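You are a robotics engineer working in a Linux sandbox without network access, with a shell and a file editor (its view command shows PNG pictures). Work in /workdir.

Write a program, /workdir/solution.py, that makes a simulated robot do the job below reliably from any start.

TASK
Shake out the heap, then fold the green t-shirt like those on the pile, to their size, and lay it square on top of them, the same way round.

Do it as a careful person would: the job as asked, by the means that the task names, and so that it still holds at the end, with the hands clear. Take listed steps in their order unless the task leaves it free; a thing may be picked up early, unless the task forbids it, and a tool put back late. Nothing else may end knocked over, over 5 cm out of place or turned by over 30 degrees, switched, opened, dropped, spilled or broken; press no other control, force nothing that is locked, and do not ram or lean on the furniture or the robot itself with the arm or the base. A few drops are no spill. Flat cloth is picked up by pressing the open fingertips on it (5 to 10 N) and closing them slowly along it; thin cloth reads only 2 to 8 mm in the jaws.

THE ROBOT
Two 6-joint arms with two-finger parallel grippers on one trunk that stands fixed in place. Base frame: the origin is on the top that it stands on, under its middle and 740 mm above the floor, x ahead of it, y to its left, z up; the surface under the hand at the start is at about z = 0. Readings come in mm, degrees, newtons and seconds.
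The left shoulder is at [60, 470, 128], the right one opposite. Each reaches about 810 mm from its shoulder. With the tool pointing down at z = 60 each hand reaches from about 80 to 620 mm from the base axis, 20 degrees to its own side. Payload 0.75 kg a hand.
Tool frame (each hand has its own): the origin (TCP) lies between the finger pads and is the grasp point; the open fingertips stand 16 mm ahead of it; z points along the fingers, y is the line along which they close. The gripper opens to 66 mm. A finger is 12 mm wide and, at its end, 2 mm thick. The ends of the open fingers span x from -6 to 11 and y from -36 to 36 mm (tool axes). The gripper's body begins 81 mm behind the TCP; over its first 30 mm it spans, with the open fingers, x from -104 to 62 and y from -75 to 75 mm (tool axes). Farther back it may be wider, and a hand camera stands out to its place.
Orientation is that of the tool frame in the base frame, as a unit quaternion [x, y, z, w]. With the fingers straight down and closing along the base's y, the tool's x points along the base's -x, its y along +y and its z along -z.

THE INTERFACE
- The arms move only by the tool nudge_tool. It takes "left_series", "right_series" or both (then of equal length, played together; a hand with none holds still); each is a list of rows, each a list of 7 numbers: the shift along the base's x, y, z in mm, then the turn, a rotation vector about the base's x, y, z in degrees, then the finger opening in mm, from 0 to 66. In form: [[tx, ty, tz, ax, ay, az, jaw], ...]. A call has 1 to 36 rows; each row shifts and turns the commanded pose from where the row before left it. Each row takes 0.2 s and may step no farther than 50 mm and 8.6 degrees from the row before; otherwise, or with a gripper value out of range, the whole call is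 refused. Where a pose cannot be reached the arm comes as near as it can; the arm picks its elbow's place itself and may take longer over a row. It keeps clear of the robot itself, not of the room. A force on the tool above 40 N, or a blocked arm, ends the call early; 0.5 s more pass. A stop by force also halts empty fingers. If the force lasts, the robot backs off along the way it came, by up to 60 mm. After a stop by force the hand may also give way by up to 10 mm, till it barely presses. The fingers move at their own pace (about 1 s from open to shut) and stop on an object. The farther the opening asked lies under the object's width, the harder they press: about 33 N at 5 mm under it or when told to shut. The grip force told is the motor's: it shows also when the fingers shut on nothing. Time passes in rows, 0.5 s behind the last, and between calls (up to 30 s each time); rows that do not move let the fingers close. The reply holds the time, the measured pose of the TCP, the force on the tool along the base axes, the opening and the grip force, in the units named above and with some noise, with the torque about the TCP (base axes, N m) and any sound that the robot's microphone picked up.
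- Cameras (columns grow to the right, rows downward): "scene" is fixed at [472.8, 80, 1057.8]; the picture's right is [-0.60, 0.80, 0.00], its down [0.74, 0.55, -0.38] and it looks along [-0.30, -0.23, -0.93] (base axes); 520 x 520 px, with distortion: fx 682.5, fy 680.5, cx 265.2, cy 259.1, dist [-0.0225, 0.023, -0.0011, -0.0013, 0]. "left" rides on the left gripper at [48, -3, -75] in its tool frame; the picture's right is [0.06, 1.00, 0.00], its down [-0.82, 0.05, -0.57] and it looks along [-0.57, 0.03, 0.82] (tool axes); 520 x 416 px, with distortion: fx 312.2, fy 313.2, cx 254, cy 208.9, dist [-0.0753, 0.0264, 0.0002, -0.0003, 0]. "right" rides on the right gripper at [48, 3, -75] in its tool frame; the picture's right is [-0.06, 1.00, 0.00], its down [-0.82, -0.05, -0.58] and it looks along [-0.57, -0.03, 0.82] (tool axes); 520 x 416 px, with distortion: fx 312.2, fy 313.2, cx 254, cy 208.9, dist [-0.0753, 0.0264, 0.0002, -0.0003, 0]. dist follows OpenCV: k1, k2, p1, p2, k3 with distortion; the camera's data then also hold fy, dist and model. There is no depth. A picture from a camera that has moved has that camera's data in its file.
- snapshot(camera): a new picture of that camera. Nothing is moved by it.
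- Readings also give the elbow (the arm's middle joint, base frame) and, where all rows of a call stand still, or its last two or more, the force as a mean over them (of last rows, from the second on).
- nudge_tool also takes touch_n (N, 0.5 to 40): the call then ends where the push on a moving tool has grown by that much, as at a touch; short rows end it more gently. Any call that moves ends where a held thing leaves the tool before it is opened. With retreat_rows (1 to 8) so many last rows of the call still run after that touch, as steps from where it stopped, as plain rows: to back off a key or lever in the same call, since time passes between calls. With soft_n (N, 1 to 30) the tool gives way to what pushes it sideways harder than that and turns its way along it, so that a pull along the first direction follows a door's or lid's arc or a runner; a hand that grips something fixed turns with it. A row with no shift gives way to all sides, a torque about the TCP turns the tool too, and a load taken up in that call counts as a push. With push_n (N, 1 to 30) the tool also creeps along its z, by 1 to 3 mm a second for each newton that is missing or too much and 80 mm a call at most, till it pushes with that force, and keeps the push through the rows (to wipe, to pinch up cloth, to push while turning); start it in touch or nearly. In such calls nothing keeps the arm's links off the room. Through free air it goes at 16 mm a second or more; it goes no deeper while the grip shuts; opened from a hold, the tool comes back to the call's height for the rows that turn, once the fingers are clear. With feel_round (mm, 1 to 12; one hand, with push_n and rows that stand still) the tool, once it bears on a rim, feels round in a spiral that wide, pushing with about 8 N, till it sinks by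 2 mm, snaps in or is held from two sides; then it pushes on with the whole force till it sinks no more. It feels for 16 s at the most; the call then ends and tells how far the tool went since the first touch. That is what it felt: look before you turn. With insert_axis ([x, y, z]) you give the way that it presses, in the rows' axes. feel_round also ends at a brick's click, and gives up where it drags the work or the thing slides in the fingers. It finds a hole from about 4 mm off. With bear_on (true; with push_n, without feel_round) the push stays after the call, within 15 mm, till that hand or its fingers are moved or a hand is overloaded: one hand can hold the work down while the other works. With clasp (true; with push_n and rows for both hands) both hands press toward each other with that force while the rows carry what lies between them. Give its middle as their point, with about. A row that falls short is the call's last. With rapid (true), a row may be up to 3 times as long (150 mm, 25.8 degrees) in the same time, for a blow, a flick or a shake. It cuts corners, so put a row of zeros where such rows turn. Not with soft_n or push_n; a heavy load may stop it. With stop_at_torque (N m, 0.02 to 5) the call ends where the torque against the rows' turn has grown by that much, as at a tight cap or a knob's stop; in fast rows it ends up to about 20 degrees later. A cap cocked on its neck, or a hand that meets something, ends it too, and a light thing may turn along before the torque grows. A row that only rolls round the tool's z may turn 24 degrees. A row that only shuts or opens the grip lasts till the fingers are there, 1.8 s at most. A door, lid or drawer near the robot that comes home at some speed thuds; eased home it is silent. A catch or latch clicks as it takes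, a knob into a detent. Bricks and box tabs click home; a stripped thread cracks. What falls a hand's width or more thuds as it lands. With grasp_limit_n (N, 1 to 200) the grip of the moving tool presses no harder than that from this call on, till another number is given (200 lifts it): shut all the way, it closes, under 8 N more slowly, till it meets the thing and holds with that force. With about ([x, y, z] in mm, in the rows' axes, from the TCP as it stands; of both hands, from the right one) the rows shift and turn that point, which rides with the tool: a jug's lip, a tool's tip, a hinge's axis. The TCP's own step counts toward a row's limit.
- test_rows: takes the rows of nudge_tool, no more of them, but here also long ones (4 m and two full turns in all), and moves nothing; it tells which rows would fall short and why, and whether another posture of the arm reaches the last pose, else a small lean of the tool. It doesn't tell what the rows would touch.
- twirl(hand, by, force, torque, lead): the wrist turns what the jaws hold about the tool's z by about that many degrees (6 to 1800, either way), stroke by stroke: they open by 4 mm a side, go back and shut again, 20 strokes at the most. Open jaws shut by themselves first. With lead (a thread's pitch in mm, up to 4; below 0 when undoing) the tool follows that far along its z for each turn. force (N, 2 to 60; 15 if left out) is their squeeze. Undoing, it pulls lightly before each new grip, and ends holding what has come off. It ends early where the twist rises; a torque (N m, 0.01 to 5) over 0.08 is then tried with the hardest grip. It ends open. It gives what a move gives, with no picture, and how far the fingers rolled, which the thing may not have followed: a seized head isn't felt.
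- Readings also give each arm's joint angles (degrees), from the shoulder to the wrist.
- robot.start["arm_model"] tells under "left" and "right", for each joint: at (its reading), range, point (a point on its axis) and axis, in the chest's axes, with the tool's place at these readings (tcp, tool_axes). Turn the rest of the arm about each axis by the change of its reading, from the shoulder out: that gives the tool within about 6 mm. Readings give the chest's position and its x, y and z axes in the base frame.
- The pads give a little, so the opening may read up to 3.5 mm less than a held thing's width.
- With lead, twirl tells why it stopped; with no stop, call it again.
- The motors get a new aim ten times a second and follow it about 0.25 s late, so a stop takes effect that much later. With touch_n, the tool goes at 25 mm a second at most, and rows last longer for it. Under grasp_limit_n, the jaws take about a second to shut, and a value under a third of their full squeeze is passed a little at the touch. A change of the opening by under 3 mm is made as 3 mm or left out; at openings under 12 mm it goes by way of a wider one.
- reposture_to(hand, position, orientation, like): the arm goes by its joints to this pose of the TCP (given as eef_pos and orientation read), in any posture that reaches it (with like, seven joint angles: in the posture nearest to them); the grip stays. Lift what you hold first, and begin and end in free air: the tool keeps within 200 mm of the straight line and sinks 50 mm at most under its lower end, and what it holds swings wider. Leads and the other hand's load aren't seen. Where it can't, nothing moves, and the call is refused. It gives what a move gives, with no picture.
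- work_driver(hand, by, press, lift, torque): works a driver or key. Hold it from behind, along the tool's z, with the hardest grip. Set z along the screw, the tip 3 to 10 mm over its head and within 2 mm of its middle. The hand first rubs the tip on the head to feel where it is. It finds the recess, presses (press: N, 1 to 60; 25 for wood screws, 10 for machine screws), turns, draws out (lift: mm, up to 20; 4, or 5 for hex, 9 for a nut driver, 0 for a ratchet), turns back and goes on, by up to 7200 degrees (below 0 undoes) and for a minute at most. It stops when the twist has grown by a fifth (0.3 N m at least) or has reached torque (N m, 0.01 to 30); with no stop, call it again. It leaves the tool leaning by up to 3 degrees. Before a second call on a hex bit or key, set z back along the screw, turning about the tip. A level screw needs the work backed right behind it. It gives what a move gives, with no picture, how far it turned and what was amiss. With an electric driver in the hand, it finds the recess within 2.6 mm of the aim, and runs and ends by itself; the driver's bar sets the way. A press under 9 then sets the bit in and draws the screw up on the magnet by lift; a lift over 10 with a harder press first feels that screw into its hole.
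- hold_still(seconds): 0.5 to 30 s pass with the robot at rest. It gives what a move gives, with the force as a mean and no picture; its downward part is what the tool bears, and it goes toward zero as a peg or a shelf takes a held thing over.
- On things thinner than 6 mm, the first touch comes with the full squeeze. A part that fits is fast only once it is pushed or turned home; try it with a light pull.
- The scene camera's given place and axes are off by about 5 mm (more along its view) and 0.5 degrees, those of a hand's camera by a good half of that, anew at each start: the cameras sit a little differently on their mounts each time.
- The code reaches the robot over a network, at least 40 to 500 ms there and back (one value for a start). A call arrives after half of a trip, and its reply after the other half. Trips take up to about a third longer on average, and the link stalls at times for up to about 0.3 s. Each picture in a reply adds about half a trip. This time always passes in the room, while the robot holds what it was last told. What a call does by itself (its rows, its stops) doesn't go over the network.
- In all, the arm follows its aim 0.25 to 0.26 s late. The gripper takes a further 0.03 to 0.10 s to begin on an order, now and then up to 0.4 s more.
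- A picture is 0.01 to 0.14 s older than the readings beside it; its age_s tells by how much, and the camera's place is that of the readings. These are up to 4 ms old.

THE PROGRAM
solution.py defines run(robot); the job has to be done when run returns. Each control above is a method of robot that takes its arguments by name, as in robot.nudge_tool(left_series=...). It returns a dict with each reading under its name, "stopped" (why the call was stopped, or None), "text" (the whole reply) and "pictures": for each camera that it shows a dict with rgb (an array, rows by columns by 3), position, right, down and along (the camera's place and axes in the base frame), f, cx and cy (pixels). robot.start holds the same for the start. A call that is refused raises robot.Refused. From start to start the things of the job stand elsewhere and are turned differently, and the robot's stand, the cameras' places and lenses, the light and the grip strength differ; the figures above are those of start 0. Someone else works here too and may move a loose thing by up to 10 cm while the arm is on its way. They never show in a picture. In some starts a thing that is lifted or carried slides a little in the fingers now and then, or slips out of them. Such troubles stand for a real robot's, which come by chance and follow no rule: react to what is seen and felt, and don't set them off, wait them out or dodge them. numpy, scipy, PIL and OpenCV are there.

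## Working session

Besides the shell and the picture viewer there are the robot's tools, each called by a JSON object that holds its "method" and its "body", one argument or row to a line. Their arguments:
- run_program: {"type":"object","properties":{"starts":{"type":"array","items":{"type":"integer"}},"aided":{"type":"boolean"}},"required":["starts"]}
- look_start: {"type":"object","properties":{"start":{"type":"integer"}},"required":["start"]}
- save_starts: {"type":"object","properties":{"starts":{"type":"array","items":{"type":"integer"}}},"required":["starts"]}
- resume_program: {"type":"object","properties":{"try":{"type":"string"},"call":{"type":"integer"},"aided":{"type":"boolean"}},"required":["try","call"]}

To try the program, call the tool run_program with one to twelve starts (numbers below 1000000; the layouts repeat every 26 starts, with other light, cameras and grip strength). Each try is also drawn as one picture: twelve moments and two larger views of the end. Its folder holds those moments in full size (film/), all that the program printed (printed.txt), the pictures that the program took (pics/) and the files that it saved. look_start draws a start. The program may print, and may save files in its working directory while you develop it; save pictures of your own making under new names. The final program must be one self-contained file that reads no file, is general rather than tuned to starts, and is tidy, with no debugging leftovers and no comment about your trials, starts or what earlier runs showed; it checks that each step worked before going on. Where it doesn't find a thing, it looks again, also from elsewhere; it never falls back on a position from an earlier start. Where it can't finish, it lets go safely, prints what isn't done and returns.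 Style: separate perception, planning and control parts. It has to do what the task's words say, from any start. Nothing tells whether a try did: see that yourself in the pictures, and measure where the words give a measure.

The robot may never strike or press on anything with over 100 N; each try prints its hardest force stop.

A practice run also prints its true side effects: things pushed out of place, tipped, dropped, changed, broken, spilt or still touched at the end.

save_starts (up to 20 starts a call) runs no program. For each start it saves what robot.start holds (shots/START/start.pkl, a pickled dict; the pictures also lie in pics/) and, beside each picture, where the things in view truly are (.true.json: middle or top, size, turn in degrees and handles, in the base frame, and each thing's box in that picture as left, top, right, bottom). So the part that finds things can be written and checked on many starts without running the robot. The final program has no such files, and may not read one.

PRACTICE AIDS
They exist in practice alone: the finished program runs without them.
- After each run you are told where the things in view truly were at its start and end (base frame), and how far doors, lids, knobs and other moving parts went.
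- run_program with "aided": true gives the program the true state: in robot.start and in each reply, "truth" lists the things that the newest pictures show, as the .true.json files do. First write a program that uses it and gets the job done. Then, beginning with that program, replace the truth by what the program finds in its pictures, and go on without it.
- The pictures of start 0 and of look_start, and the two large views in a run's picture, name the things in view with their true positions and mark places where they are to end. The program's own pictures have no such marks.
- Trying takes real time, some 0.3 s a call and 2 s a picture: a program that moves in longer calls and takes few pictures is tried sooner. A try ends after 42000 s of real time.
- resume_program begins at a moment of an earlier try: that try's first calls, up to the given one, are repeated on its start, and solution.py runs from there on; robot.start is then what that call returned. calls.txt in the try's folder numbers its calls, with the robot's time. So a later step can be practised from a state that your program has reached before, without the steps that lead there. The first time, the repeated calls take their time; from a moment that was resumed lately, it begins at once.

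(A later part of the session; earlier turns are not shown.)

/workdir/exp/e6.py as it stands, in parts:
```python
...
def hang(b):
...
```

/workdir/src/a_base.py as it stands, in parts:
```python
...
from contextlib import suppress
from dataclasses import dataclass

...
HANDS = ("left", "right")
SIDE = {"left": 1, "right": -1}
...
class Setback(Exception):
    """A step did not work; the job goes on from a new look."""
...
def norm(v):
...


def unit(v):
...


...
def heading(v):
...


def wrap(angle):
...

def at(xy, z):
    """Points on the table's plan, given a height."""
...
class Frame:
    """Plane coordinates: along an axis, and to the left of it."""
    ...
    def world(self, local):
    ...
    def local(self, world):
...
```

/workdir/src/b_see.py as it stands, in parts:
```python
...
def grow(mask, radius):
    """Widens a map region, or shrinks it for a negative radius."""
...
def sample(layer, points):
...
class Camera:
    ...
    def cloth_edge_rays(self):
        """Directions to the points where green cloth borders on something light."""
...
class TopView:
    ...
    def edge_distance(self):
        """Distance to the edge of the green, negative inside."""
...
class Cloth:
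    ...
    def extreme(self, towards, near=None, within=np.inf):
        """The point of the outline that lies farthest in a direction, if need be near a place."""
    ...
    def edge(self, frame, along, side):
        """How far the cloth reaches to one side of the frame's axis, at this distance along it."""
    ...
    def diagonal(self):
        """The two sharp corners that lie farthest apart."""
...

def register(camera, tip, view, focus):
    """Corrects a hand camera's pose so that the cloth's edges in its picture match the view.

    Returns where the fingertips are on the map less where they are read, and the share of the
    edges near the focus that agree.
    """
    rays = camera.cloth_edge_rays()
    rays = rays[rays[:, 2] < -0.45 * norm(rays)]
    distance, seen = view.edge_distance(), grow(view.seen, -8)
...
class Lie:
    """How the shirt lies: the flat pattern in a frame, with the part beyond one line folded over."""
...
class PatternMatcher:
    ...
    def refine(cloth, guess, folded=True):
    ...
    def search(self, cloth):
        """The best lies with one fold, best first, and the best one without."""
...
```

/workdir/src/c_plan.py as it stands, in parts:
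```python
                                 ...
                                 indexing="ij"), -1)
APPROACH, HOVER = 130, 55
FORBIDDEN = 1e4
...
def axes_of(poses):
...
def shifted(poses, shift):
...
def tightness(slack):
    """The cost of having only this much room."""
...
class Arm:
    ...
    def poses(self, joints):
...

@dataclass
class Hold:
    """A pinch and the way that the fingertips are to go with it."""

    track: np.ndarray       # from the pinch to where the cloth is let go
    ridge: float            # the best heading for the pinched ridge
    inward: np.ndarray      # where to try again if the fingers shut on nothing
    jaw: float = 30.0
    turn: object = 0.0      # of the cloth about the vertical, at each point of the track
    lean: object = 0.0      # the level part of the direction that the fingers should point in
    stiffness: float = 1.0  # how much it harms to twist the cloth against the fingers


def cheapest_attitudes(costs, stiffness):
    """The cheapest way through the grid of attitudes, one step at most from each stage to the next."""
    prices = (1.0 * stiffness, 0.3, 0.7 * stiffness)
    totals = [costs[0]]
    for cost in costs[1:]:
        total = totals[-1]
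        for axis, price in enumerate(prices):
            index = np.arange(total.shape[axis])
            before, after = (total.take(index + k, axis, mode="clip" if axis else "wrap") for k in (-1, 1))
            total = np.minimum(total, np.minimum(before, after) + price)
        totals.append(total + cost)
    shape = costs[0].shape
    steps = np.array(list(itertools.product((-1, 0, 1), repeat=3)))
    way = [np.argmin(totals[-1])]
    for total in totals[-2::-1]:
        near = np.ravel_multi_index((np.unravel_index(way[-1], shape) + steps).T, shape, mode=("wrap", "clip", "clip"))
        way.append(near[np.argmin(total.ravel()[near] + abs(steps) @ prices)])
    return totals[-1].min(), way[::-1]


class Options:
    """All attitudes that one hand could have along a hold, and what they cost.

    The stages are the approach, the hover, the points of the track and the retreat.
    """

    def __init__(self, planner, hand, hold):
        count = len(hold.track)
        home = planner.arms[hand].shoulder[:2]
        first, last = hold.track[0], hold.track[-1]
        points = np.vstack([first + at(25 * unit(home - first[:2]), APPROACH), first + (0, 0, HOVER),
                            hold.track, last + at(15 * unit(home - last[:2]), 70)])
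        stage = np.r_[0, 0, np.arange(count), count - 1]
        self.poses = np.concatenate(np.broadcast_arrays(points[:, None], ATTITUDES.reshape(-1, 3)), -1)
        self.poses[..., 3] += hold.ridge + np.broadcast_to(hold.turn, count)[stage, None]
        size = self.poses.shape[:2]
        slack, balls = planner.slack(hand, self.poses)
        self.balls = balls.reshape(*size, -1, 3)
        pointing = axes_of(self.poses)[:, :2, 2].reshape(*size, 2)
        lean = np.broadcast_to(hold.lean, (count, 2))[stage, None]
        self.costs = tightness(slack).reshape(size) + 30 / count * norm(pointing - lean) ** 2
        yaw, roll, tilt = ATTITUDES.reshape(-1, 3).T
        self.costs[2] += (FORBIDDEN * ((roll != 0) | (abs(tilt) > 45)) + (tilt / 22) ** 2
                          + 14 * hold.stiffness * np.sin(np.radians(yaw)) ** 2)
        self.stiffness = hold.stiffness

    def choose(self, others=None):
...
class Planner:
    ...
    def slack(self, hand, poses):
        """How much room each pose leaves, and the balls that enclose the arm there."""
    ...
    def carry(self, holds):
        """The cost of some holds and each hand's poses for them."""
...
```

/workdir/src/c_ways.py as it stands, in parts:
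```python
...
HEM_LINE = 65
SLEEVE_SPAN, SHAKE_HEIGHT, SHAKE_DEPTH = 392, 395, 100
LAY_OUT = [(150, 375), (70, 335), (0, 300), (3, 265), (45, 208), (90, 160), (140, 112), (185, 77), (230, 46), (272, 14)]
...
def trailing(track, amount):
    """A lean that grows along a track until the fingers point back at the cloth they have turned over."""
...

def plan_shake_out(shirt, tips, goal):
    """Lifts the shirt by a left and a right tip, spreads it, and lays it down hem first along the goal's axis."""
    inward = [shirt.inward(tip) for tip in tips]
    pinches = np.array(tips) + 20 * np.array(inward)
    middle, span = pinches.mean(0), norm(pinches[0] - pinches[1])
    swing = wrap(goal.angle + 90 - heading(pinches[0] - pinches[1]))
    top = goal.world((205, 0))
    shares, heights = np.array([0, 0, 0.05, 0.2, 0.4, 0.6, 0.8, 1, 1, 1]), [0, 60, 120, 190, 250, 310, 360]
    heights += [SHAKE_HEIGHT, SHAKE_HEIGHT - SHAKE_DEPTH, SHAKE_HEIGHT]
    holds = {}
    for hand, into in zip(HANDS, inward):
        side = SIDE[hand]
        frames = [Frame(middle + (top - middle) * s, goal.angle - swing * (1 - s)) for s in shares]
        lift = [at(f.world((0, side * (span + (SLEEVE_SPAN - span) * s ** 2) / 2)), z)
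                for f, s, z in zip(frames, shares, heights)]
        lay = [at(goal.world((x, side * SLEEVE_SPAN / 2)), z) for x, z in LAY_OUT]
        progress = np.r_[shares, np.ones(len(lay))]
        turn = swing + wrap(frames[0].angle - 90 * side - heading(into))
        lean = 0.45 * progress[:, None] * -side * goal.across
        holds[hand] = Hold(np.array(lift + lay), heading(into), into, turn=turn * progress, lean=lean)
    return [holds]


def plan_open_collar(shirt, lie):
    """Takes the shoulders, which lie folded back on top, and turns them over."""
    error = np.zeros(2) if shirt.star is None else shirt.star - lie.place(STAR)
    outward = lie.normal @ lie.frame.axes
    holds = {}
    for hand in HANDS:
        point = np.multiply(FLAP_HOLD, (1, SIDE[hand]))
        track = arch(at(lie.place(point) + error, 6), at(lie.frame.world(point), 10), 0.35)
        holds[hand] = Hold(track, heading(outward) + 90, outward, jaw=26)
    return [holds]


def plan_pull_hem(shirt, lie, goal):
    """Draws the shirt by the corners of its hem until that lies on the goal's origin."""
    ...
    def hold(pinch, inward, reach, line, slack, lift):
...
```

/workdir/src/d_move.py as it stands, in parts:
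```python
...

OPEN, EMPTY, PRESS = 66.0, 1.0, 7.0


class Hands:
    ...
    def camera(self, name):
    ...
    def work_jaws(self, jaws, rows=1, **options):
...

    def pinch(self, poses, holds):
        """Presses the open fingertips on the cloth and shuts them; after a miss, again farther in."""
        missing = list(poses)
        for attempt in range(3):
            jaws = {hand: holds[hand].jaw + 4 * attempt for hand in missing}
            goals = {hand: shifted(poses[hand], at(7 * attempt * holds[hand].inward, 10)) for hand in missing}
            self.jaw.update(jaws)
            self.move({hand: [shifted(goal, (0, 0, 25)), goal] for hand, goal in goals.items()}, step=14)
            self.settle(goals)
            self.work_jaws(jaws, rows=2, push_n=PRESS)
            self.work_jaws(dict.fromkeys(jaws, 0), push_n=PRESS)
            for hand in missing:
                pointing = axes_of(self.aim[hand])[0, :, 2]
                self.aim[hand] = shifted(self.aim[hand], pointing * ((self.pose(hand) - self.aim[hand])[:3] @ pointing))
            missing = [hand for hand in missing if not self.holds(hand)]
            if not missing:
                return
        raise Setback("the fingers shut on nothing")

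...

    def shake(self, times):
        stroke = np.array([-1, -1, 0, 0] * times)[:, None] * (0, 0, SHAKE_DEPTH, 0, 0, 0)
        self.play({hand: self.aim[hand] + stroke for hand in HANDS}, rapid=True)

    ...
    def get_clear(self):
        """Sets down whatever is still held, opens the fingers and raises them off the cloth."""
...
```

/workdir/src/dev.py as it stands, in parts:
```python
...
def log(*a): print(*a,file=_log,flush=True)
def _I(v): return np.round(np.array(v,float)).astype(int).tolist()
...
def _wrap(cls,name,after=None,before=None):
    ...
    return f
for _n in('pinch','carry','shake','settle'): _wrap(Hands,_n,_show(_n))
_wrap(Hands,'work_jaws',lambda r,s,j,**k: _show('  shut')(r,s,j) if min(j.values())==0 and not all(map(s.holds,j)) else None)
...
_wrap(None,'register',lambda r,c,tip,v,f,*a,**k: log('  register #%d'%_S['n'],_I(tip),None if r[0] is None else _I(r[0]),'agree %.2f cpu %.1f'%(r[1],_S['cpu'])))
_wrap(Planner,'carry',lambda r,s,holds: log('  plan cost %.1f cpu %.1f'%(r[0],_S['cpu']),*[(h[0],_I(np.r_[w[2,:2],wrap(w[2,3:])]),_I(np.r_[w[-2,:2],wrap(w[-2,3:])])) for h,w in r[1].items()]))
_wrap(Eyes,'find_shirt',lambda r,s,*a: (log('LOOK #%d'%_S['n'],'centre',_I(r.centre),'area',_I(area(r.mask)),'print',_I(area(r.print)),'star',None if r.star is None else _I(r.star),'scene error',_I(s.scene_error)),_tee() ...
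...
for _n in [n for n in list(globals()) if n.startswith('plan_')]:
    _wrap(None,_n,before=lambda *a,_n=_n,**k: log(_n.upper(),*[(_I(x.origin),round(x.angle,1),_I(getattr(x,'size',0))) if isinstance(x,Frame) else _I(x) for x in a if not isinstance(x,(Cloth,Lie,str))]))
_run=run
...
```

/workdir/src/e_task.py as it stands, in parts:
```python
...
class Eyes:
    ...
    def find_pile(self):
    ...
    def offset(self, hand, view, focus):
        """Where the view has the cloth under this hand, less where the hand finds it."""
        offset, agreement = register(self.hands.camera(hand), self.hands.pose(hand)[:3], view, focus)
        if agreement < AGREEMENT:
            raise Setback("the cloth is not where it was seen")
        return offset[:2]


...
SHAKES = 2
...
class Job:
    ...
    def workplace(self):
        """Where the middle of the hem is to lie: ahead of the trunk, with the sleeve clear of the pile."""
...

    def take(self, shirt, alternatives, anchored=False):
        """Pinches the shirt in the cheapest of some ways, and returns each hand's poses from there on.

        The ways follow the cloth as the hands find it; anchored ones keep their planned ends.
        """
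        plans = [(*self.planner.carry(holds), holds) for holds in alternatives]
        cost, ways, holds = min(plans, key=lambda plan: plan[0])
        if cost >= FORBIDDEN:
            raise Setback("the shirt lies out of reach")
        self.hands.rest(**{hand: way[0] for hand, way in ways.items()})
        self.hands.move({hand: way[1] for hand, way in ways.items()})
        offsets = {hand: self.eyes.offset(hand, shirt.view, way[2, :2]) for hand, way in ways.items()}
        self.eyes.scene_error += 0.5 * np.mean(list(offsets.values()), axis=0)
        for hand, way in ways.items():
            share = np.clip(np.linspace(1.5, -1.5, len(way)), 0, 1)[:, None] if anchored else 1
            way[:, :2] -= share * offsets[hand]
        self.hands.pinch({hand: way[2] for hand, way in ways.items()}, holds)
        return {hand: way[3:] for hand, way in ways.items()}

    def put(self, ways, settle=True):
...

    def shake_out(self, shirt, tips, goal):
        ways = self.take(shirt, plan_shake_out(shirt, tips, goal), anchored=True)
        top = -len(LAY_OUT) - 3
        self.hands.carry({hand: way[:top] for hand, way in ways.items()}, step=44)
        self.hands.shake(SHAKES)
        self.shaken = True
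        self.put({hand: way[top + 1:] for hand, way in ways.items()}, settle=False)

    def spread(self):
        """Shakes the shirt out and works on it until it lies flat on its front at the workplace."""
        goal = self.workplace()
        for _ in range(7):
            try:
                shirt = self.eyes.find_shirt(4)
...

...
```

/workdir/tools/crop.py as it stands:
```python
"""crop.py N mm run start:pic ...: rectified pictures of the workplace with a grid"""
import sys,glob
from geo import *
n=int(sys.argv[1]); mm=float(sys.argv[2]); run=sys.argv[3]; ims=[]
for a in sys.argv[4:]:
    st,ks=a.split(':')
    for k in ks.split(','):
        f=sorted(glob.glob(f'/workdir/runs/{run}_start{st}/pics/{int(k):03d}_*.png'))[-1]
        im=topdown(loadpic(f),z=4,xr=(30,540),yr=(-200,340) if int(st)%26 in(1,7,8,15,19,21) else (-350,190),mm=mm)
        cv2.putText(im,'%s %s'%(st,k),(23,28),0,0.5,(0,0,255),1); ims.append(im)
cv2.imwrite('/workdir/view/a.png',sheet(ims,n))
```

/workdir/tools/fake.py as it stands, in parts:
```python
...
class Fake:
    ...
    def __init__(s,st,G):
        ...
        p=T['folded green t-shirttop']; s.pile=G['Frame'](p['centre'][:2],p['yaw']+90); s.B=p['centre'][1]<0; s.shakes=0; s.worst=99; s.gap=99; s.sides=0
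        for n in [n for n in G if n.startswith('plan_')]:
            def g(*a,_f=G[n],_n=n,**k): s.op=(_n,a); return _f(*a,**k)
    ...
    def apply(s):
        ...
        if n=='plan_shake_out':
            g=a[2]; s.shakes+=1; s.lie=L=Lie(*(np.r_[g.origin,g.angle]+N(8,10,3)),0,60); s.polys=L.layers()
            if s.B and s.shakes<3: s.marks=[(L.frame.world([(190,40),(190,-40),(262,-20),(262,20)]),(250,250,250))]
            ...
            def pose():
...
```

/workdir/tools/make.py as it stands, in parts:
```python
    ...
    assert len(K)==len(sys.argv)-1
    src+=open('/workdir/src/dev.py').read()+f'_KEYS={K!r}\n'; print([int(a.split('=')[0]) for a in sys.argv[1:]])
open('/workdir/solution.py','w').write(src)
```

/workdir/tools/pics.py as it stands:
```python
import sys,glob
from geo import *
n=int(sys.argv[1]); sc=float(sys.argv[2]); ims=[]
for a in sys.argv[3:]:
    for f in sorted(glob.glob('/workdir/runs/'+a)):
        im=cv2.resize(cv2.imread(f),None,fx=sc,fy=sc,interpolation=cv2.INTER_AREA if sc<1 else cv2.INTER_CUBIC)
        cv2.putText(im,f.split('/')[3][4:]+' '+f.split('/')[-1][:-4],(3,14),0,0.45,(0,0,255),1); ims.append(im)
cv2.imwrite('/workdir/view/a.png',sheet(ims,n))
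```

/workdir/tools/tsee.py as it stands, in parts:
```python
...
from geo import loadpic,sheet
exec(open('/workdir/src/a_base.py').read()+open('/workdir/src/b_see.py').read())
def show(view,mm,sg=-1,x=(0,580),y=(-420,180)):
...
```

View /workdir/view/a.png

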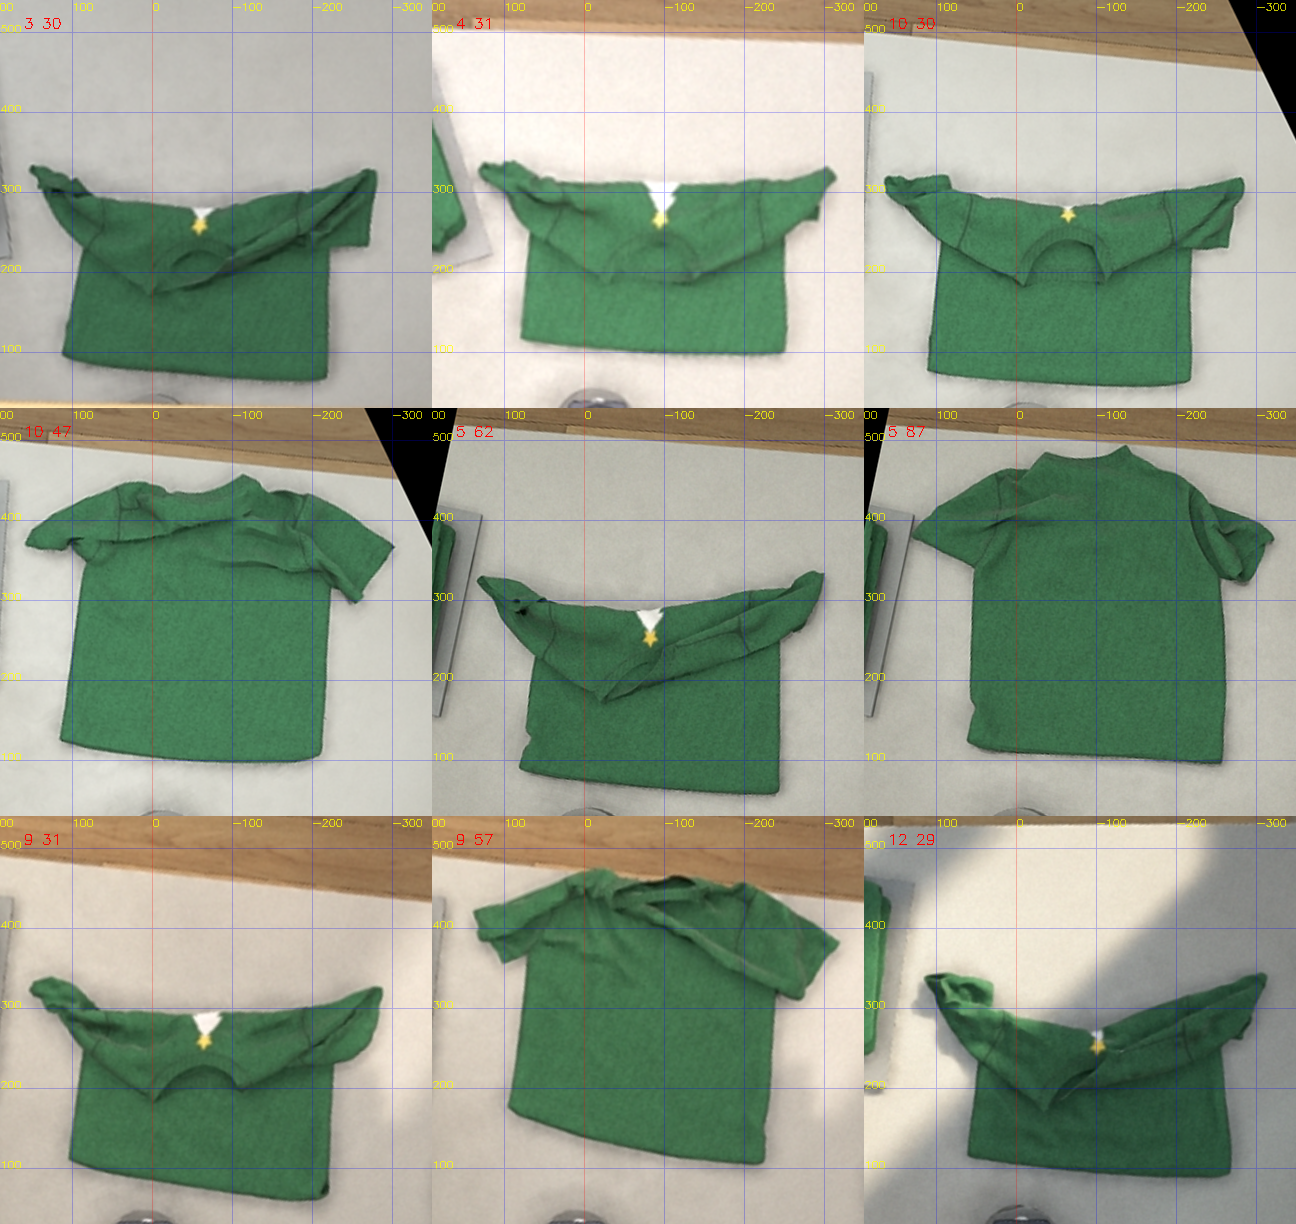

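```bash
cd /workdir
ls runs/013_start4/pics/*.png | sed 's/.*\///' | head -16 | tr '\n' ' '; echo; ls runs/013_start10/pics/*.png | sed 's/.*\///' | head -20 | tr '\n' ' '; cd tools; python3 pics.py 4 0.62 '013_start4/pics/00[5-9]_left.png' '013_start4/pics/01*_[lr]*.png' '013_start4/pics/03[0-9]_[lr]*.png' '013_start10/pics/00[5-9]_left.png' '013_start10/pics/0[1-5]*_[lr]*.png'
```

```text
000_left.png 000_right.png 000_scene.png 002_scene.png 004_left.png 007_left.png 010_scene.png 014_left.png 015_right.png 031_scene.png 035_right.png 040_scene.png 044_right.png 049_scene.png 053_left.png 054_right.png 
000_left.png 000_right.png 000_scene.png 002_scene.png 004_left.png 007_left.png 009_left.png 012_scene.png 016_left.png 017_right.png 030_scene.png 034_left.png 035_right.png 047_scene.png 051_left.png 052_right.png 066_scene.png 070_left.png 071_right.png 083_scene.png 
```

View /workdir/view/a.png

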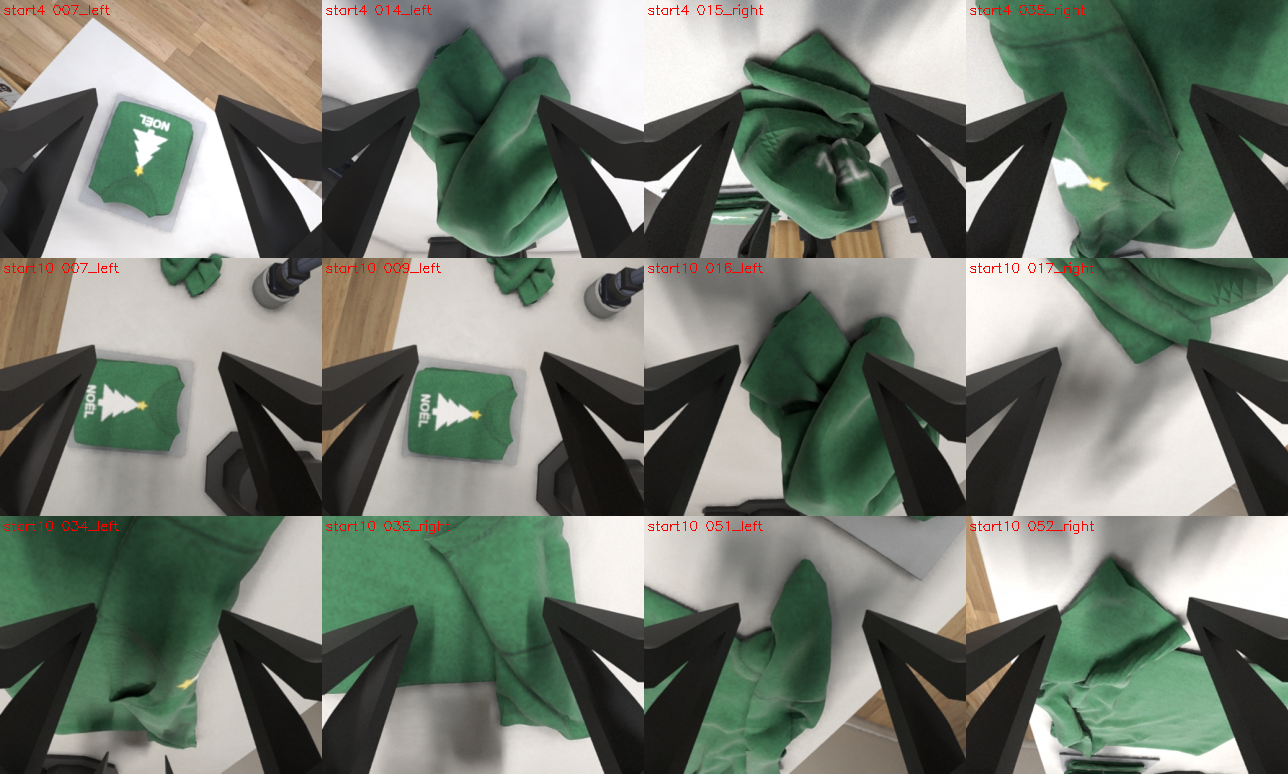

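```bash
cd /workdir && export OMP_NUM_THREADS=1 && python3 - <<'EOF'
p='/workdir/src/b_see.py'; s=open(p).read()
s=s.replace('''def register(camera, tip, view, focus):''','''def local_offset(camera, view, focus):
    """Where the view has the cloth's edges near the focus less where a hand camera has them, and how many agree."""
    rays = camera.cloth_edge_rays()
    rays = rays[rays[:, 2] < -0.5 * norm(rays)]
    points = (camera.position + rays * ((view.height - camera.position[2]) / rays[:, 2:]))[:, :2]
    points = points[sample(grow(view.seen, -4), points) > 0.5]
    distance = norm(points - focus)
    if np.count_nonzero(distance < 70) < 8:
        return np.zeros(2), 0.0
    weight = np.exp(-((distance - distance.min()) / 32) ** 2)
    weight /= weight.sum()
    shifts = np.array(list(itertools.product(np.arange(-30, 31, 1.5), repeat=2)))
    errors = abs(sample(view.edge_distance(), points + shifts[:, None]).reshape(len(shifts), -1))
    best = np.argmin(np.log1p((errors / 2.5) ** 2) @ weight + (norm(shifts) / 22) ** 2)
    return shifts[best], (errors[best] < 5) @ weight


def register(camera, tip, view, focus):''')
open(p,'w').write(s)

p='/workdir/src/e_task.py'; s=open(p).read()
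s=s.replace("register(self.hands.camera(hand), self.hands.pose(hand)[:3], view, focus)","local_offset(self.hands.camera(hand), view, focus)")
s=s.replace('''    def shake_out(self, shirt, tips, goal):
        ways = self.take(shirt, plan_shake_out(shirt, tips, goal), anchored=True)
        top = -len(LAY_OUT) - 3
        self.hands.carry({hand: way[:top] for hand, way in ways.items()}, step=44)
        self.hands.shake(SHAKES)
        self.shaken = True
        self.put({hand: way[top + 1:] for hand, way in ways.items()}, settle=False)
''','''    def shake_out(self, shirt, grips, goal, hang):
        ways = self.take(shirt, plan_shake_out(grips, goal, hang), anchored=True)
        top = -len(hang.way_down) - 3

        def spanned(part, span):
            return {hand: shifted(way[part], SIDE[hand] * (span - hang.span) / 2 * goal.across) for hand, way in ways.items()}

        self.hands.carry(spanned(slice(top), hang.least_span), step=44)
        span = self.hands.stretch(hang.span + 50)
        if hang.shakes:
            self.hands.shake(hang.shakes)
            span = self.hands.stretch(hang.span + 50)
        self.shaken = True
        self.put(spanned(slice(top + 1, None), span), settle=False)
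''')
open(p,'w').write(s)

p='/workdir/src/c_plan.py'; s=open(p).read()
s=s.replace("APPROACH, HOVER = 130, 55","APPROACH, HOVER = 130, 45")
open(p,'w').write(s)

p='/workdir/src/c_ways.py'; s=open(p).read()
a=s.index("def plan_shake_out"); b=s.index("def plan_open_collar")
s=s[:a]+'''@dataclass
class Hang:
    """How the shirt hangs between the hands, and their way down along the goal's axis."""

    least_span: float
    span: float
    height: float
    shakes: int
    way_down: list


def tip_grip(shirt, tip, depth=20):
    """A pinch just inside a corner, with its ridge pointing into the cloth."""
    inward = shirt.inward(tip)
    return Hold(at([tip + depth * inward], 0), heading(inward), inward)


def plan_shake_out(grips, goal, hang):
    """Lifts the shirt by a left and a right grip, spreads it across the goal's axis, and lays it down along it."""
    pinches = np.array([grip.track[0, :2] for grip in grips])
    middle, span = pinches.mean(0), norm(pinches[0] - pinches[1])
    swing = wrap(goal.angle + 90 - heading(pinches[0] - pinches[1]))
    top = goal.world((205, 0))
    shares = np.array([0, 0, 0.05, 0.2, 0.4, 0.6, 0.8, 1, 1, 1])
    heights = np.r_[np.linspace(0, hang.height, 8), hang.height - SHAKE_DEPTH, hang.height]
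    frames = [Frame(middle + (top - middle) * s, goal.angle - swing * (1 - s)) for s in shares]
    progress = np.r_[shares, np.ones(len(hang.way_down))]
    holds = {}
    for hand, grip in zip(HANDS, grips):
        side = SIDE[hand]
        lift = [at(f.world((0, side * (span + (hang.span - span) * s ** 2) / 2)), z)
                for f, s, z in zip(frames, shares, heights)]
        lay = [at(goal.world((x, side * hang.span / 2)), z) for x, z in hang.way_down]
        turn = swing + (hang.span > 300) * wrap(frames[0].angle - 90 * side - heading(grip.inward))
        lean = 0.35 * progress[:, None] * -side * goal.across
        holds[hand] = replace(grip, track=np.array(lift + lay), turn=turn * progress, lean=lean)
    return [holds]


'''+s[b:]
s=s.replace("SLEEVE_SPAN, SHAKE_HEIGHT, SHAKE_DEPTH = 392, 395, 100","SHAKE_DEPTH = 100")
open(p,'w').write(s)
p='/workdir/src/a_base.py'; s=open(p).read(); s=s.replace("import dataclass","import dataclass, replace"); open(p,'w').write(s)

p='/workdir/src/e_task.py'; s=open(p).read()
s=s.replace('''        def spanned(part, span):
            return {hand: shifted(way[part], SIDE[hand] * (span - hang.span) / 2 * goal.across) for hand, way in ways.items()}

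        self.hands.carry(spanned(slice(top), hang.least_span), step=44)''','''        def spanned(part, span):
            spread = np.clip(np.arange(len(ways["left"])) / (len(ways["left"]) + top - 1), 0, 1)[:, None] ** 2
            change = spread * np.r_[(span - hang.span) / 2 * goal.across, 0, 0, 0, 0]
            return {hand: (way + SIDE[hand] * change)[part] for hand, way in ways.items()}

        self.hands.carry(spanned(slice(top), hang.least_span), step=44)''')
open(p,'w').write(s)

p='/workdir/src/d_move.py'; s=open(p).read()
s=s.replace('''            goals = {hand: shifted(poses[hand], at(7 * attempt * holds[hand].inward, 10)) for hand in missing}
''','''            goals = {hand: shifted(poses[hand], at(7 * attempt * holds[hand].inward, 3) - 7 * axes_of(poses[hand])[0, :, 2])
                     for hand in missing}
''').replace('''            self.work_jaws(jaws, rows=2, push_n=PRESS)
''','''            self.press(jaws)
''').replace('''    def pinch(self, poses''','''    def press(self, jaws):
        """Lets the open fingertips sink until they bear on the cloth."""
        for _ in range(4):
            before = {hand: self.pose(hand)[2] for hand in jaws}
            self.work_jaws(jaws, rows=2, push_n=PRESS)
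            if all(self.reading[h + "_ft_force"][2] > PRESS or before[h] - self.pose(h)[2] < 1 for h in jaws):
                return

    def pinch(self, poses''').replace('''    def shake(self''','''    def stretch(self, widest):
        """Parts the hands until the cloth holds them back, and returns the span that keeps it just taut."""
        def part(extra):
            way = unit((self.aim["left"] - self.aim["right"])[:2])
            self.carry({hand: shifted(self.aim[hand], SIDE[hand] * extra / 2 * way) for hand in HANDS})

        while True:
            span = norm((self.aim["left"] - self.aim["right"])[:2])
            lag = span - norm((self.pose("left") - self.pose("right"))[:2])
            if lag > TAUT_LAG:
                part(HOLD_LAG - lag)
                return span + HOLD_LAG - lag
            if span > widest:
                return span
            part(18)

    def shake(self''').replace("OPEN, EMPTY, PRESS = 66.0, 1.0, 7.0","OPEN, EMPTY, PRESS = 66.0, 1.0, 7.0\nTAUT_LAG, HOLD_LAG = 21.0, 12.0")
open(p,'w').write(s)

p='/workdir/src/dev.py'; s=open(p).read()
s=s.replace("for _n in('pinch','carry','shake','settle')","for _n in('pinch','carry','shake','settle','press')")
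s=s.replace("_wrap(Planner,'carry'","_wrap(None,'local_offset',lambda r,c,v,f: log('  offset #%d'%_S['n'],_I(f),_I(r[0]),'agree %.2f'%r[1]))\n_wrap(Planner,'carry'")
s=s.replace("if not isinstance(x,(Cloth,Lie,str))","if not isinstance(x,(Cloth,Lie,str,Hang,Hold,dict)) and not (isinstance(x,list) and isinstance(x[0],Hold))")
open(p,'w').write(s)
p='/workdir/tools/make.py'; s=open(p).read()
s=s.replace("src+=open('/workdir/src/dev.py')","src+=''.join(open(f).read() for f in glob.glob('/workdir/src/exp.py'))+open('/workdir/src/dev.py')")
open(p,'w').write(s)
EOF
cat > src/exp.py <<'EOF'

# ============================ experiment
MODE='tent'; W=80; STYLE='across'; SH=0; DEPTH=20; D=66; JAW=30
TENT_IN=[(300,375),(385,325),(385,270),(330,205),(270,155),(190,135),(110,125),(118,90),(150,50),(190,14)]
TENT_OUT=[(150,375),(110,325),(110,270),(165,205),(225,160),(300,135),(385,125),(378,90),(345,50),(305,14)]
def shoulders_down(w):
    L=np.interp(w,[55,80,125],[430,410,388])-12
    return [(150,L+45),(70,L+30),(0,L+10),(2,L-30),(40,L-80),(100,L-140),(160,L-195),(220,L-250),(280,L-305),(L-70,52),(L-35,26),(L-5,12)]
def _do(self):
    self.hands.get_clear(); self.planner.pile=self.eyes.find_pile()[1]; goal=self.workplace(); look=self.eyes.find_shirt
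    def sleeves(shirt,tips,path,shakes=2): self.shake_out(shirt,[tip_grip(shirt,t,DEPTH) for t in tips],goal,Hang(370,415,395,shakes,path))
    shirt=look(4); sleeves(shirt,sorted(shirt.diagonal(),key=lambda t:-t[1]),TENT_IN if MODE=='tent' else LAY_OUT)
    shirt=look(4)
    if MODE=='tent':
        f=Frame(shirt.star,180); grips=[]
        for side in(-1,1):
            e=shirt.edge(Frame(f.origin,f.angle-90),-side*W,1); inset=8 if STYLE=='across' else 13
            grips.append(Hold(at([f.world((e-inset,side*W))],0),f.angle+(90 if STYLE=='across' else 0)+side*20,-f.along,jaw=JAW))
        self.shake_out(shirt,grips,goal,Hang(2*W-25,2*W-5,470,SH,shoulders_down(W)))
        shirt=look(4); self.matcher.search(shirt)
    else:
        lie=self.matcher.refine(shirt,Lie(*goal.origin,0,0,55)); f=lie.frame; holds={}
        for h in HANDS:
            p=shirt.star-D*f.along+SIDE[h]*W*f.across; q=f.world((345+D,SIDE[h]*W+f.local(shirt.star)[1]*.5)); L=norm(q-p)
            tr=np.array([at(p+(q-p)*t,6+z*L) for t,z in((0,0),(.05,.12),(.15,.26),(.3,.36),(.45,.4),(.6,.33),(.75,.22),(.9,.1),(1,.025))])
            holds[h]=Hold(tr,f.angle+90,f.along,jaw=JAW,lean=trailing(tr,.7))
        off=self.eyes.offset; self.eyes.offset=lambda h,*a: (self.hands.camera(h),np.zeros(2))[1]
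        self.put(self.take(shirt,[holds])); self.eyes.offset=off
        shirt=look(4); self.matcher.search(shirt)
        sleeves(shirt,[shirt.extreme(np.array([0.2,s])) for s in(1,-1)],TENT_OUT,1); shirt=look(4)
        hem=shirt.extreme(np.array([-1,0]))[0]
        self.put(self.take(shirt,plan_pull_hem(shirt,Lie(hem+10,goal.origin[1],0),Frame(goal.origin-(10,0),0)))); shirt=look(4); self.matcher.search(shirt)
Job.do=_do
EOF
python3 - <<'EOF'
p='/workdir/tools/fake.py'; s=open(p).read()
s=s.replace("g=a[2]; s.shakes+=1","g=a[1]; s.shakes+=1")
open(p,'w').write(s)
EOF
python3 tools/make.py 3='W=75' 4='W=75;STYLE="along";JAW=26' 5='W=100;DEPTH=28' 6='W=100;STYLE="along";SH=1' 9='W=125;SH=1;DEPTH=28' 10='W=125;STYLE="along"' 12='W=150;DEPTH=28' 14='MODE="top";W=68' 16='MODE="top";W=68;JAW=24;DEPTH=28' 18='MODE="top";W=80;D=56' 20='MODE="top";W=68;D=72;JAW=36;DEPTH=28' 22='MODE="top";W=80;D=50;JAW=34' && python3 tools/fake.py 3 9 14 18 | cut -c1-300; grep -A12 Traceback /tmp/fk/{3,9,14,18}/log.txt | tail -20; grep 'plan cost' /tmp/fk/{3,9,14,18}/log.txt | cut -c1-200
```

```text
[3, 4, 5, 6, 9, 10, 12, 14, 16, 18, 20, 22]
3 t 63 cpu 4 slack -3 gap 54 plan_shake_out []
9 t 65 cpu 4 slack -30 gap 44 plan_shake_out ['FAKE slack left -11.0 [255. 176.  14. -45.   0.  11.]', 'FAKE slack left -11.0 [255. 176.  14. -45.   0.  11.]', 'FAKE slack right -30.0 [ 270. -212.  370.  115.  -36.   11.]']
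14 t 93 cpu 5 slack -19 gap 48 plan_pull_hem ['FAKE slack left -18.0 [ 83. 179. 244. -90.  -0.  11.]', 'FAKE slack right -19.0 [  68. -299.  268.  -75.  -36.    0.]']
18 t 87 cpu 5 slack -26 gap 44 plan_pull_hem ['FAKE slack right -26.0 [  72. -333.  303.   60.   59.   22.]']
/tmp/fk/3/log.txt:  plan cost 9.9 cpu 1.3 ('l', [265, -76, -64, 0, 11], [255, 148, -90, 0, 11]) ('r', [357, -258, -64, 0, -11], [255, -268, -90, -12, -22])
/tmp/fk/3/log.txt:  plan cost 17.5 cpu 0.9 ('l', [88, -6, 55, 0, -22], [462, 12, 54, -12, -22]) ('r', [90, -156, 125, 0, 11], [462, -132, 124, -12, 11])
/tmp/fk/9/log.txt:  plan cost 28.7 cpu 1.2 ('l', [38, -92, -15, 0, -11], [255, 144, -45, 0, 11]) ('r', [137, -251, -62, 0, 0], [255, -271, -90, -24, -22])
/tmp/fk/9/log.txt:  plan cost 16.8 cpu 0.9 ('l', [76, 46, 55, 0, -11], [436, 59, 45, -12, -11]) ('r', [54, -204, 110, 0, -11], [436, -186, 115, 0, 11])
/tmp/fk/14/log.txt:  plan cost 22.5 cpu 1.2 ('l', [292, -66, -85, 0, 11], [337, 148, -90, 0, 11]) ('r', [316, -270, -69, 0, -11], [337, -268, -75, 0, 0])
/tmp/fk/14/log.txt:  plan cost 36.0 cpu 0.6 ('r', [203, -149, 85, 0, 11], [474, -171, 85, 12, 11]) ('l', [214, -14, 85, 0, -33], [485, -35, 70, -12, -33])
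/tmp/fk/14/log.txt:  plan cost 11.6 cpu 0.9 ('l', [264, 164, -80, 0, 0], [370, 148, -90, 0, 11]) ('r', [291, -262, 86, 0, 0], [370, -268, 90, 0, 11])
/tmp/fk/14/log.txt:  plan cost 5.1 cpu 0.3 ('l', [77, 83, -60, 0, 11], [73, 77, -75, 0, 11]) ('r', [93, -193, 45, 0, 0], [73, -197, 45, 0, 0])
/tmp/fk/18/log.txt:  plan cost 18.5 cpu 1.2 ('r', [243, -146, 83, 0, 11], [337, -302, 60, 24, 22]) ('l', [209, 56, -82, 0, 22], [337, 113, -90, 0, 11])
/tmp/fk/18/log.txt:  plan cost 25.2 cpu 0.6 ('l', [208, -20, -88, 0, 11], [460, -13, -88, -12, 33]) ('r', [213, -180, -73, 0, -33], [465, -173, -73, -12, -11])
/tmp/fk/18/log.txt:  plan cost 14.1 cpu 1.0 ('l', [291, 138, -84, 0, -11], [370, 113, -75, 0, 22]) ('r', [304, -276, 84, 0, 0], [370, -302, 90, 12, 33])
/tmp/fk/18/log.txt:  plan cost 11.3 cpu 0.3 ('l', [69, 49, 0, 0, -11], [73, 43, 0, 0, -11]) ('r', [95, -225, 45, 0, 0], [73, -231, 45, 0, 0])
```

```bash
cd /workdir && export OMP_NUM_THREADS=1 && python3 - <<'EOF'
p='/workdir/src/c_plan.py'; s=open(p).read()
s=s.replace('''    stiffness: float = 1.0  # how much it harms to twist the cloth against the fingers
''','''    stiffness: float = 1.0  # how much it harms to twist the cloth against the fingers
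    begun: object = None    # the hand's pose, if it holds the cloth already
''')
s=s.replace('''        self.costs[2] += (FORBIDDEN * ((roll != 0) | (abs(tilt) > 45)) + (tilt / 22) ** 2
                          + 14 * hold.stiffness * np.sin(np.radians(yaw)) ** 2)
''','''        if hold.begun is None:
            self.costs[2] += (FORBIDDEN * ((roll != 0) | (abs(tilt) > 45)) + (tilt / 22) ** 2
                              + 14 * hold.stiffness * np.sin(np.radians(yaw)) ** 2)
        else:
            self.costs[:2], self.costs[2] = 0, 10 * FORBIDDEN
            self.costs[2, np.argmin(norm(wrap(self.poses[2, :, 3:] - hold.begun[3:])))] = 0
''')
open(p,'w').write(s)
p='/workdir/src/c_ways.py'; s=open(p).read()
s=s.replace("top = goal.world((205, 0))","top = goal.world((225, 0))").replace("(span + (hang.span - span) * s ** 2)","(span + (hang.least_span - span) * s ** 2)")
s=s.replace('''def plan_open_collar''','''def plan_lay_down(poses, goal, way_down, span):
    """Lays the hanging shirt down along the goal's axis."""
    holds = {}
    for hand, pose in poses.items():
        track = [pose[:3]] + [at(goal.world((x, SIDE[hand] * span / 2)), z) for x, z in way_down]
        holds[hand] = Hold(np.array(track), pose[3], None, lean=-0.35 * SIDE[hand] * goal.across, begun=pose)
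    return [holds]


def plan_open_collar''')
open(p,'w').write(s)
p='/workdir/src/e_task.py'; s=open(p).read()
a=s.index("        top = -len(hang.way_down)"); b=s.index("    def spread(self)")
s=s[:a]+'''        self.hands.carry({hand: way[:-len(hang.way_down) - 3] for hand, way in ways.items()}, step=44)
        span = self.hands.stretch(hang.span + 50)
        if hang.shakes:
            self.hands.shake(hang.shakes)
            span = self.hands.stretch(hang.span + 50)
        self.shaken = True
        ways, _ = self.cheapest(plan_lay_down(self.hands.aim, goal, hang.way_down, span))
        self.put({hand: way[3:] for hand, way in ways.items()}, settle=False)

'''+s[b:]
s=s.replace('''        plans = [(*self.planner.carry(holds), holds) for holds in alternatives]
        cost, ways, holds = min(plans, key=lambda plan: plan[0])
        if cost >= FORBIDDEN:
            raise Setback("the shirt lies out of reach")
''','''        ways, holds = self.cheapest(alternatives)
''').replace('''    def take(self''','''    def cheapest(self, alternatives):
        plans = [(*self.planner.carry(holds), holds) for holds in alternatives]
        cost, ways, holds = min(plans, key=lambda plan: plan[0])
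        if cost >= FORBIDDEN:
            raise Setback("the shirt lies out of reach")
        return ways, holds

    def take(self''')
open(p,'w').write(s)
p='/workdir/src/d_move.py'; s=open(p).read()
a=s.index("        def part(extra)"); b=s.index("    def shake(self")
s=s[:a]+'''        def parted(extra):
            way = unit((self.aim["left"] - self.aim["right"])[:2])
            return {hand: shifted(self.aim[hand], SIDE[hand] * extra / 2 * way) for hand in HANDS}

        while True:
            wider = {h: pose for h, pose in parted(18).items() if self.planner.slack(h, pose)[0] > 0}
            if wider:
                self.carry(wider)
            span = norm((self.aim["left"] - self.aim["right"])[:2])
            lag = span - norm((self.pose("left") - self.pose("right"))[:2])
            if lag > TAUT_LAG:
                self.carry(parted(HOLD_LAG - lag))
                return span + HOLD_LAG - lag
            if span > widest or not wider:
                return span

'''+s[b:]
open(p,'w').write(s)
p='/workdir/tools/fake.py'; s=open(p).read()
s=s.replace("if n.startswith('plan_')]","if n.startswith('plan_') and n!='plan_lay_down']")
open(p,'w').write(s)
p='/workdir/src/exp.py'; s=open(p).read()
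s=s.replace("Hang(370,","Hang(360,").replace("Hang(2*W-25","Hang(2*W-35")
open(p,'w').write(s)
EOF
python3 tools/make.py 3='W=75' 4='W=75;STYLE="along";JAW=26' 5='W=100;DEPTH=28' 6='W=100;STYLE="along";SH=1' 9='W=125;SH=1;DEPTH=28' 10='W=125;STYLE="along"' 12='W=150;DEPTH=28' 14='MODE="top";W=68' 16='MODE="top";W=68;JAW=24;DEPTH=28' 18='MODE="top";W=80;D=56' 20='MODE="top";W=68;D=72;JAW=36;DEPTH=28' 22='MODE="top";W=80;D=50;JAW=34' && python3 tools/fake.py 3 9 14 18 | cut -c1-300; grep -A12 Traceback /tmp/fk/{3,9,14,18}/log.txt | tail -20
```

```text
[3, 4, 5, 6, 9, 10, 12, 14, 16, 18, 20, 22]
3 t 63 cpu 5 slack 1 gap 45 plan_shake_out []
9 t 67 cpu 5 slack -20 gap 44 plan_shake_out ['FAKE slack right -20.0 [ 290. -216.  370.  115.  -36.   11.]']
14 t 96 cpu 6 slack -4 gap 48 plan_pull_hem []
Not done: the shirt lies out of reach
18 t 38 cpu 3 slack 17 gap 47 plan_shake_out []
```

```bash
cd /workdir && export OMP_NUM_THREADS=1 && python3 - <<'EOF'
p='/workdir/src/c_plan.py'; s=open(p).read()
s=s.replace('''    begun: object = None ''','''    sways: tuple = ()       # (index, shift): the hand must be able to move so from that point of the track
    price: float = 0.0      # what speaks against this hold
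    begun: object = None ''')
s=s.replace('''        self.stiffness = hold.stiffness
''','''        for index, shift in hold.sways:
            self.costs[2 + index] += tightness(planner.slack(hand, shifted(self.poses[2 + index], shift))[0])
        self.costs[0] += hold.price
        self.stiffness = hold.stiffness
''')
open(p,'w').write(s)
p='/workdir/src/c_ways.py'; s=open(p).read()
s=s.replace("0.8, 1, 1, 1])\n    heights = np.r_[np.linspace(0, hang.height, 8), hang.height - SHAKE_DEPTH, hang.height]","0.8, 1])\n    heights = np.linspace(0, hang.height, len(shares))")
s=s.replace("        holds[hand] = replace(grip, track=np.array(lift + lay), turn=turn * progress, lean=lean)",
"""        wider = side * (hang.span + 20 - hang.least_span) / 2 * goal.across
        sways = [(len(lift) - 1, at(wider, z)) for z in (0, -SHAKE_DEPTH)]
        holds[hand] = replace(grip, track=np.array(lift + lay), turn=turn * progress, lean=lean, sways=sways)""")
a=s.index("    holds = {}\n    for hand, pose in poses.items()"); b=s.index("def plan_open_collar")
s=s[:a]+'''    def hold(hand, ahead):
        track = [poses[hand][:3]] + [at(goal.world((x, SIDE[hand] * span / 2)) + (ahead, 0), z) for x, z in way_down]
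        return Hold(np.array(track), poses[hand][3], None, lean=-0.35 * SIDE[hand] * goal.across, price=ahead,
                    begun=poses[hand])

    return [{hand: hold(hand, ahead) for hand in HANDS} for ahead in (0, 30, 70)]


'''+s[b:]
open(p,'w').write(s)
p='/workdir/src/e_task.py'; s=open(p).read()
s=s.replace("way[:-len(hang.way_down) - 3]","way[:-len(hang.way_down) - 1]")
a=s.index("        plans = [(*self.planner"); b=s.index("    def take(self")
s=s[:a]+'''        lowest, best = FORBIDDEN, None
        for holds in alternatives:
            if sum(hold.price for hold in holds.values()) < lowest:
                cost, ways = self.planner.carry(holds)
                if cost < lowest:
                    lowest, best = cost, (ways, holds)
        if best is None:
            raise Setback("the shirt lies out of reach")
        return best

'''+s[b:]
open(p,'w').write(s)
EOF
python3 tools/make.py 3='W=75' 4='W=75;STYLE="along";JAW=26' 5='W=100;DEPTH=28' 6='W=100;STYLE="along";SH=1' 9='W=125;SH=1;DEPTH=28' 10='W=125;STYLE="along"' 12='W=150;DEPTH=28' 14='MODE="top";W=68' 16='MODE="top";W=68;JAW=24;DEPTH=28' 18='MODE="top";W=80;D=56' 20='MODE="top";W=68;D=72;JAW=36;DEPTH=28' 22='MODE="top";W=80;D=50;JAW=34' && python3 tools/fake.py 3 9 14 18 | cut -c1-300; grep -A12 Traceback /tmp/fk/{3,9,14,18}/log.txt | tail -20
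```

```text
[3, 4, 5, 6, 9, 10, 12, 14, 16, 18, 20, 22]
3 t 64 cpu 5 slack 1 gap 55 plan_shake_out []
9 t 67 cpu 5 slack 1 gap 44 plan_shake_out []
14 t 96 cpu 7 slack -4 gap 48 plan_pull_hem []
18 t 89 cpu 7 slack 6 gap 44 plan_pull_hem []
```

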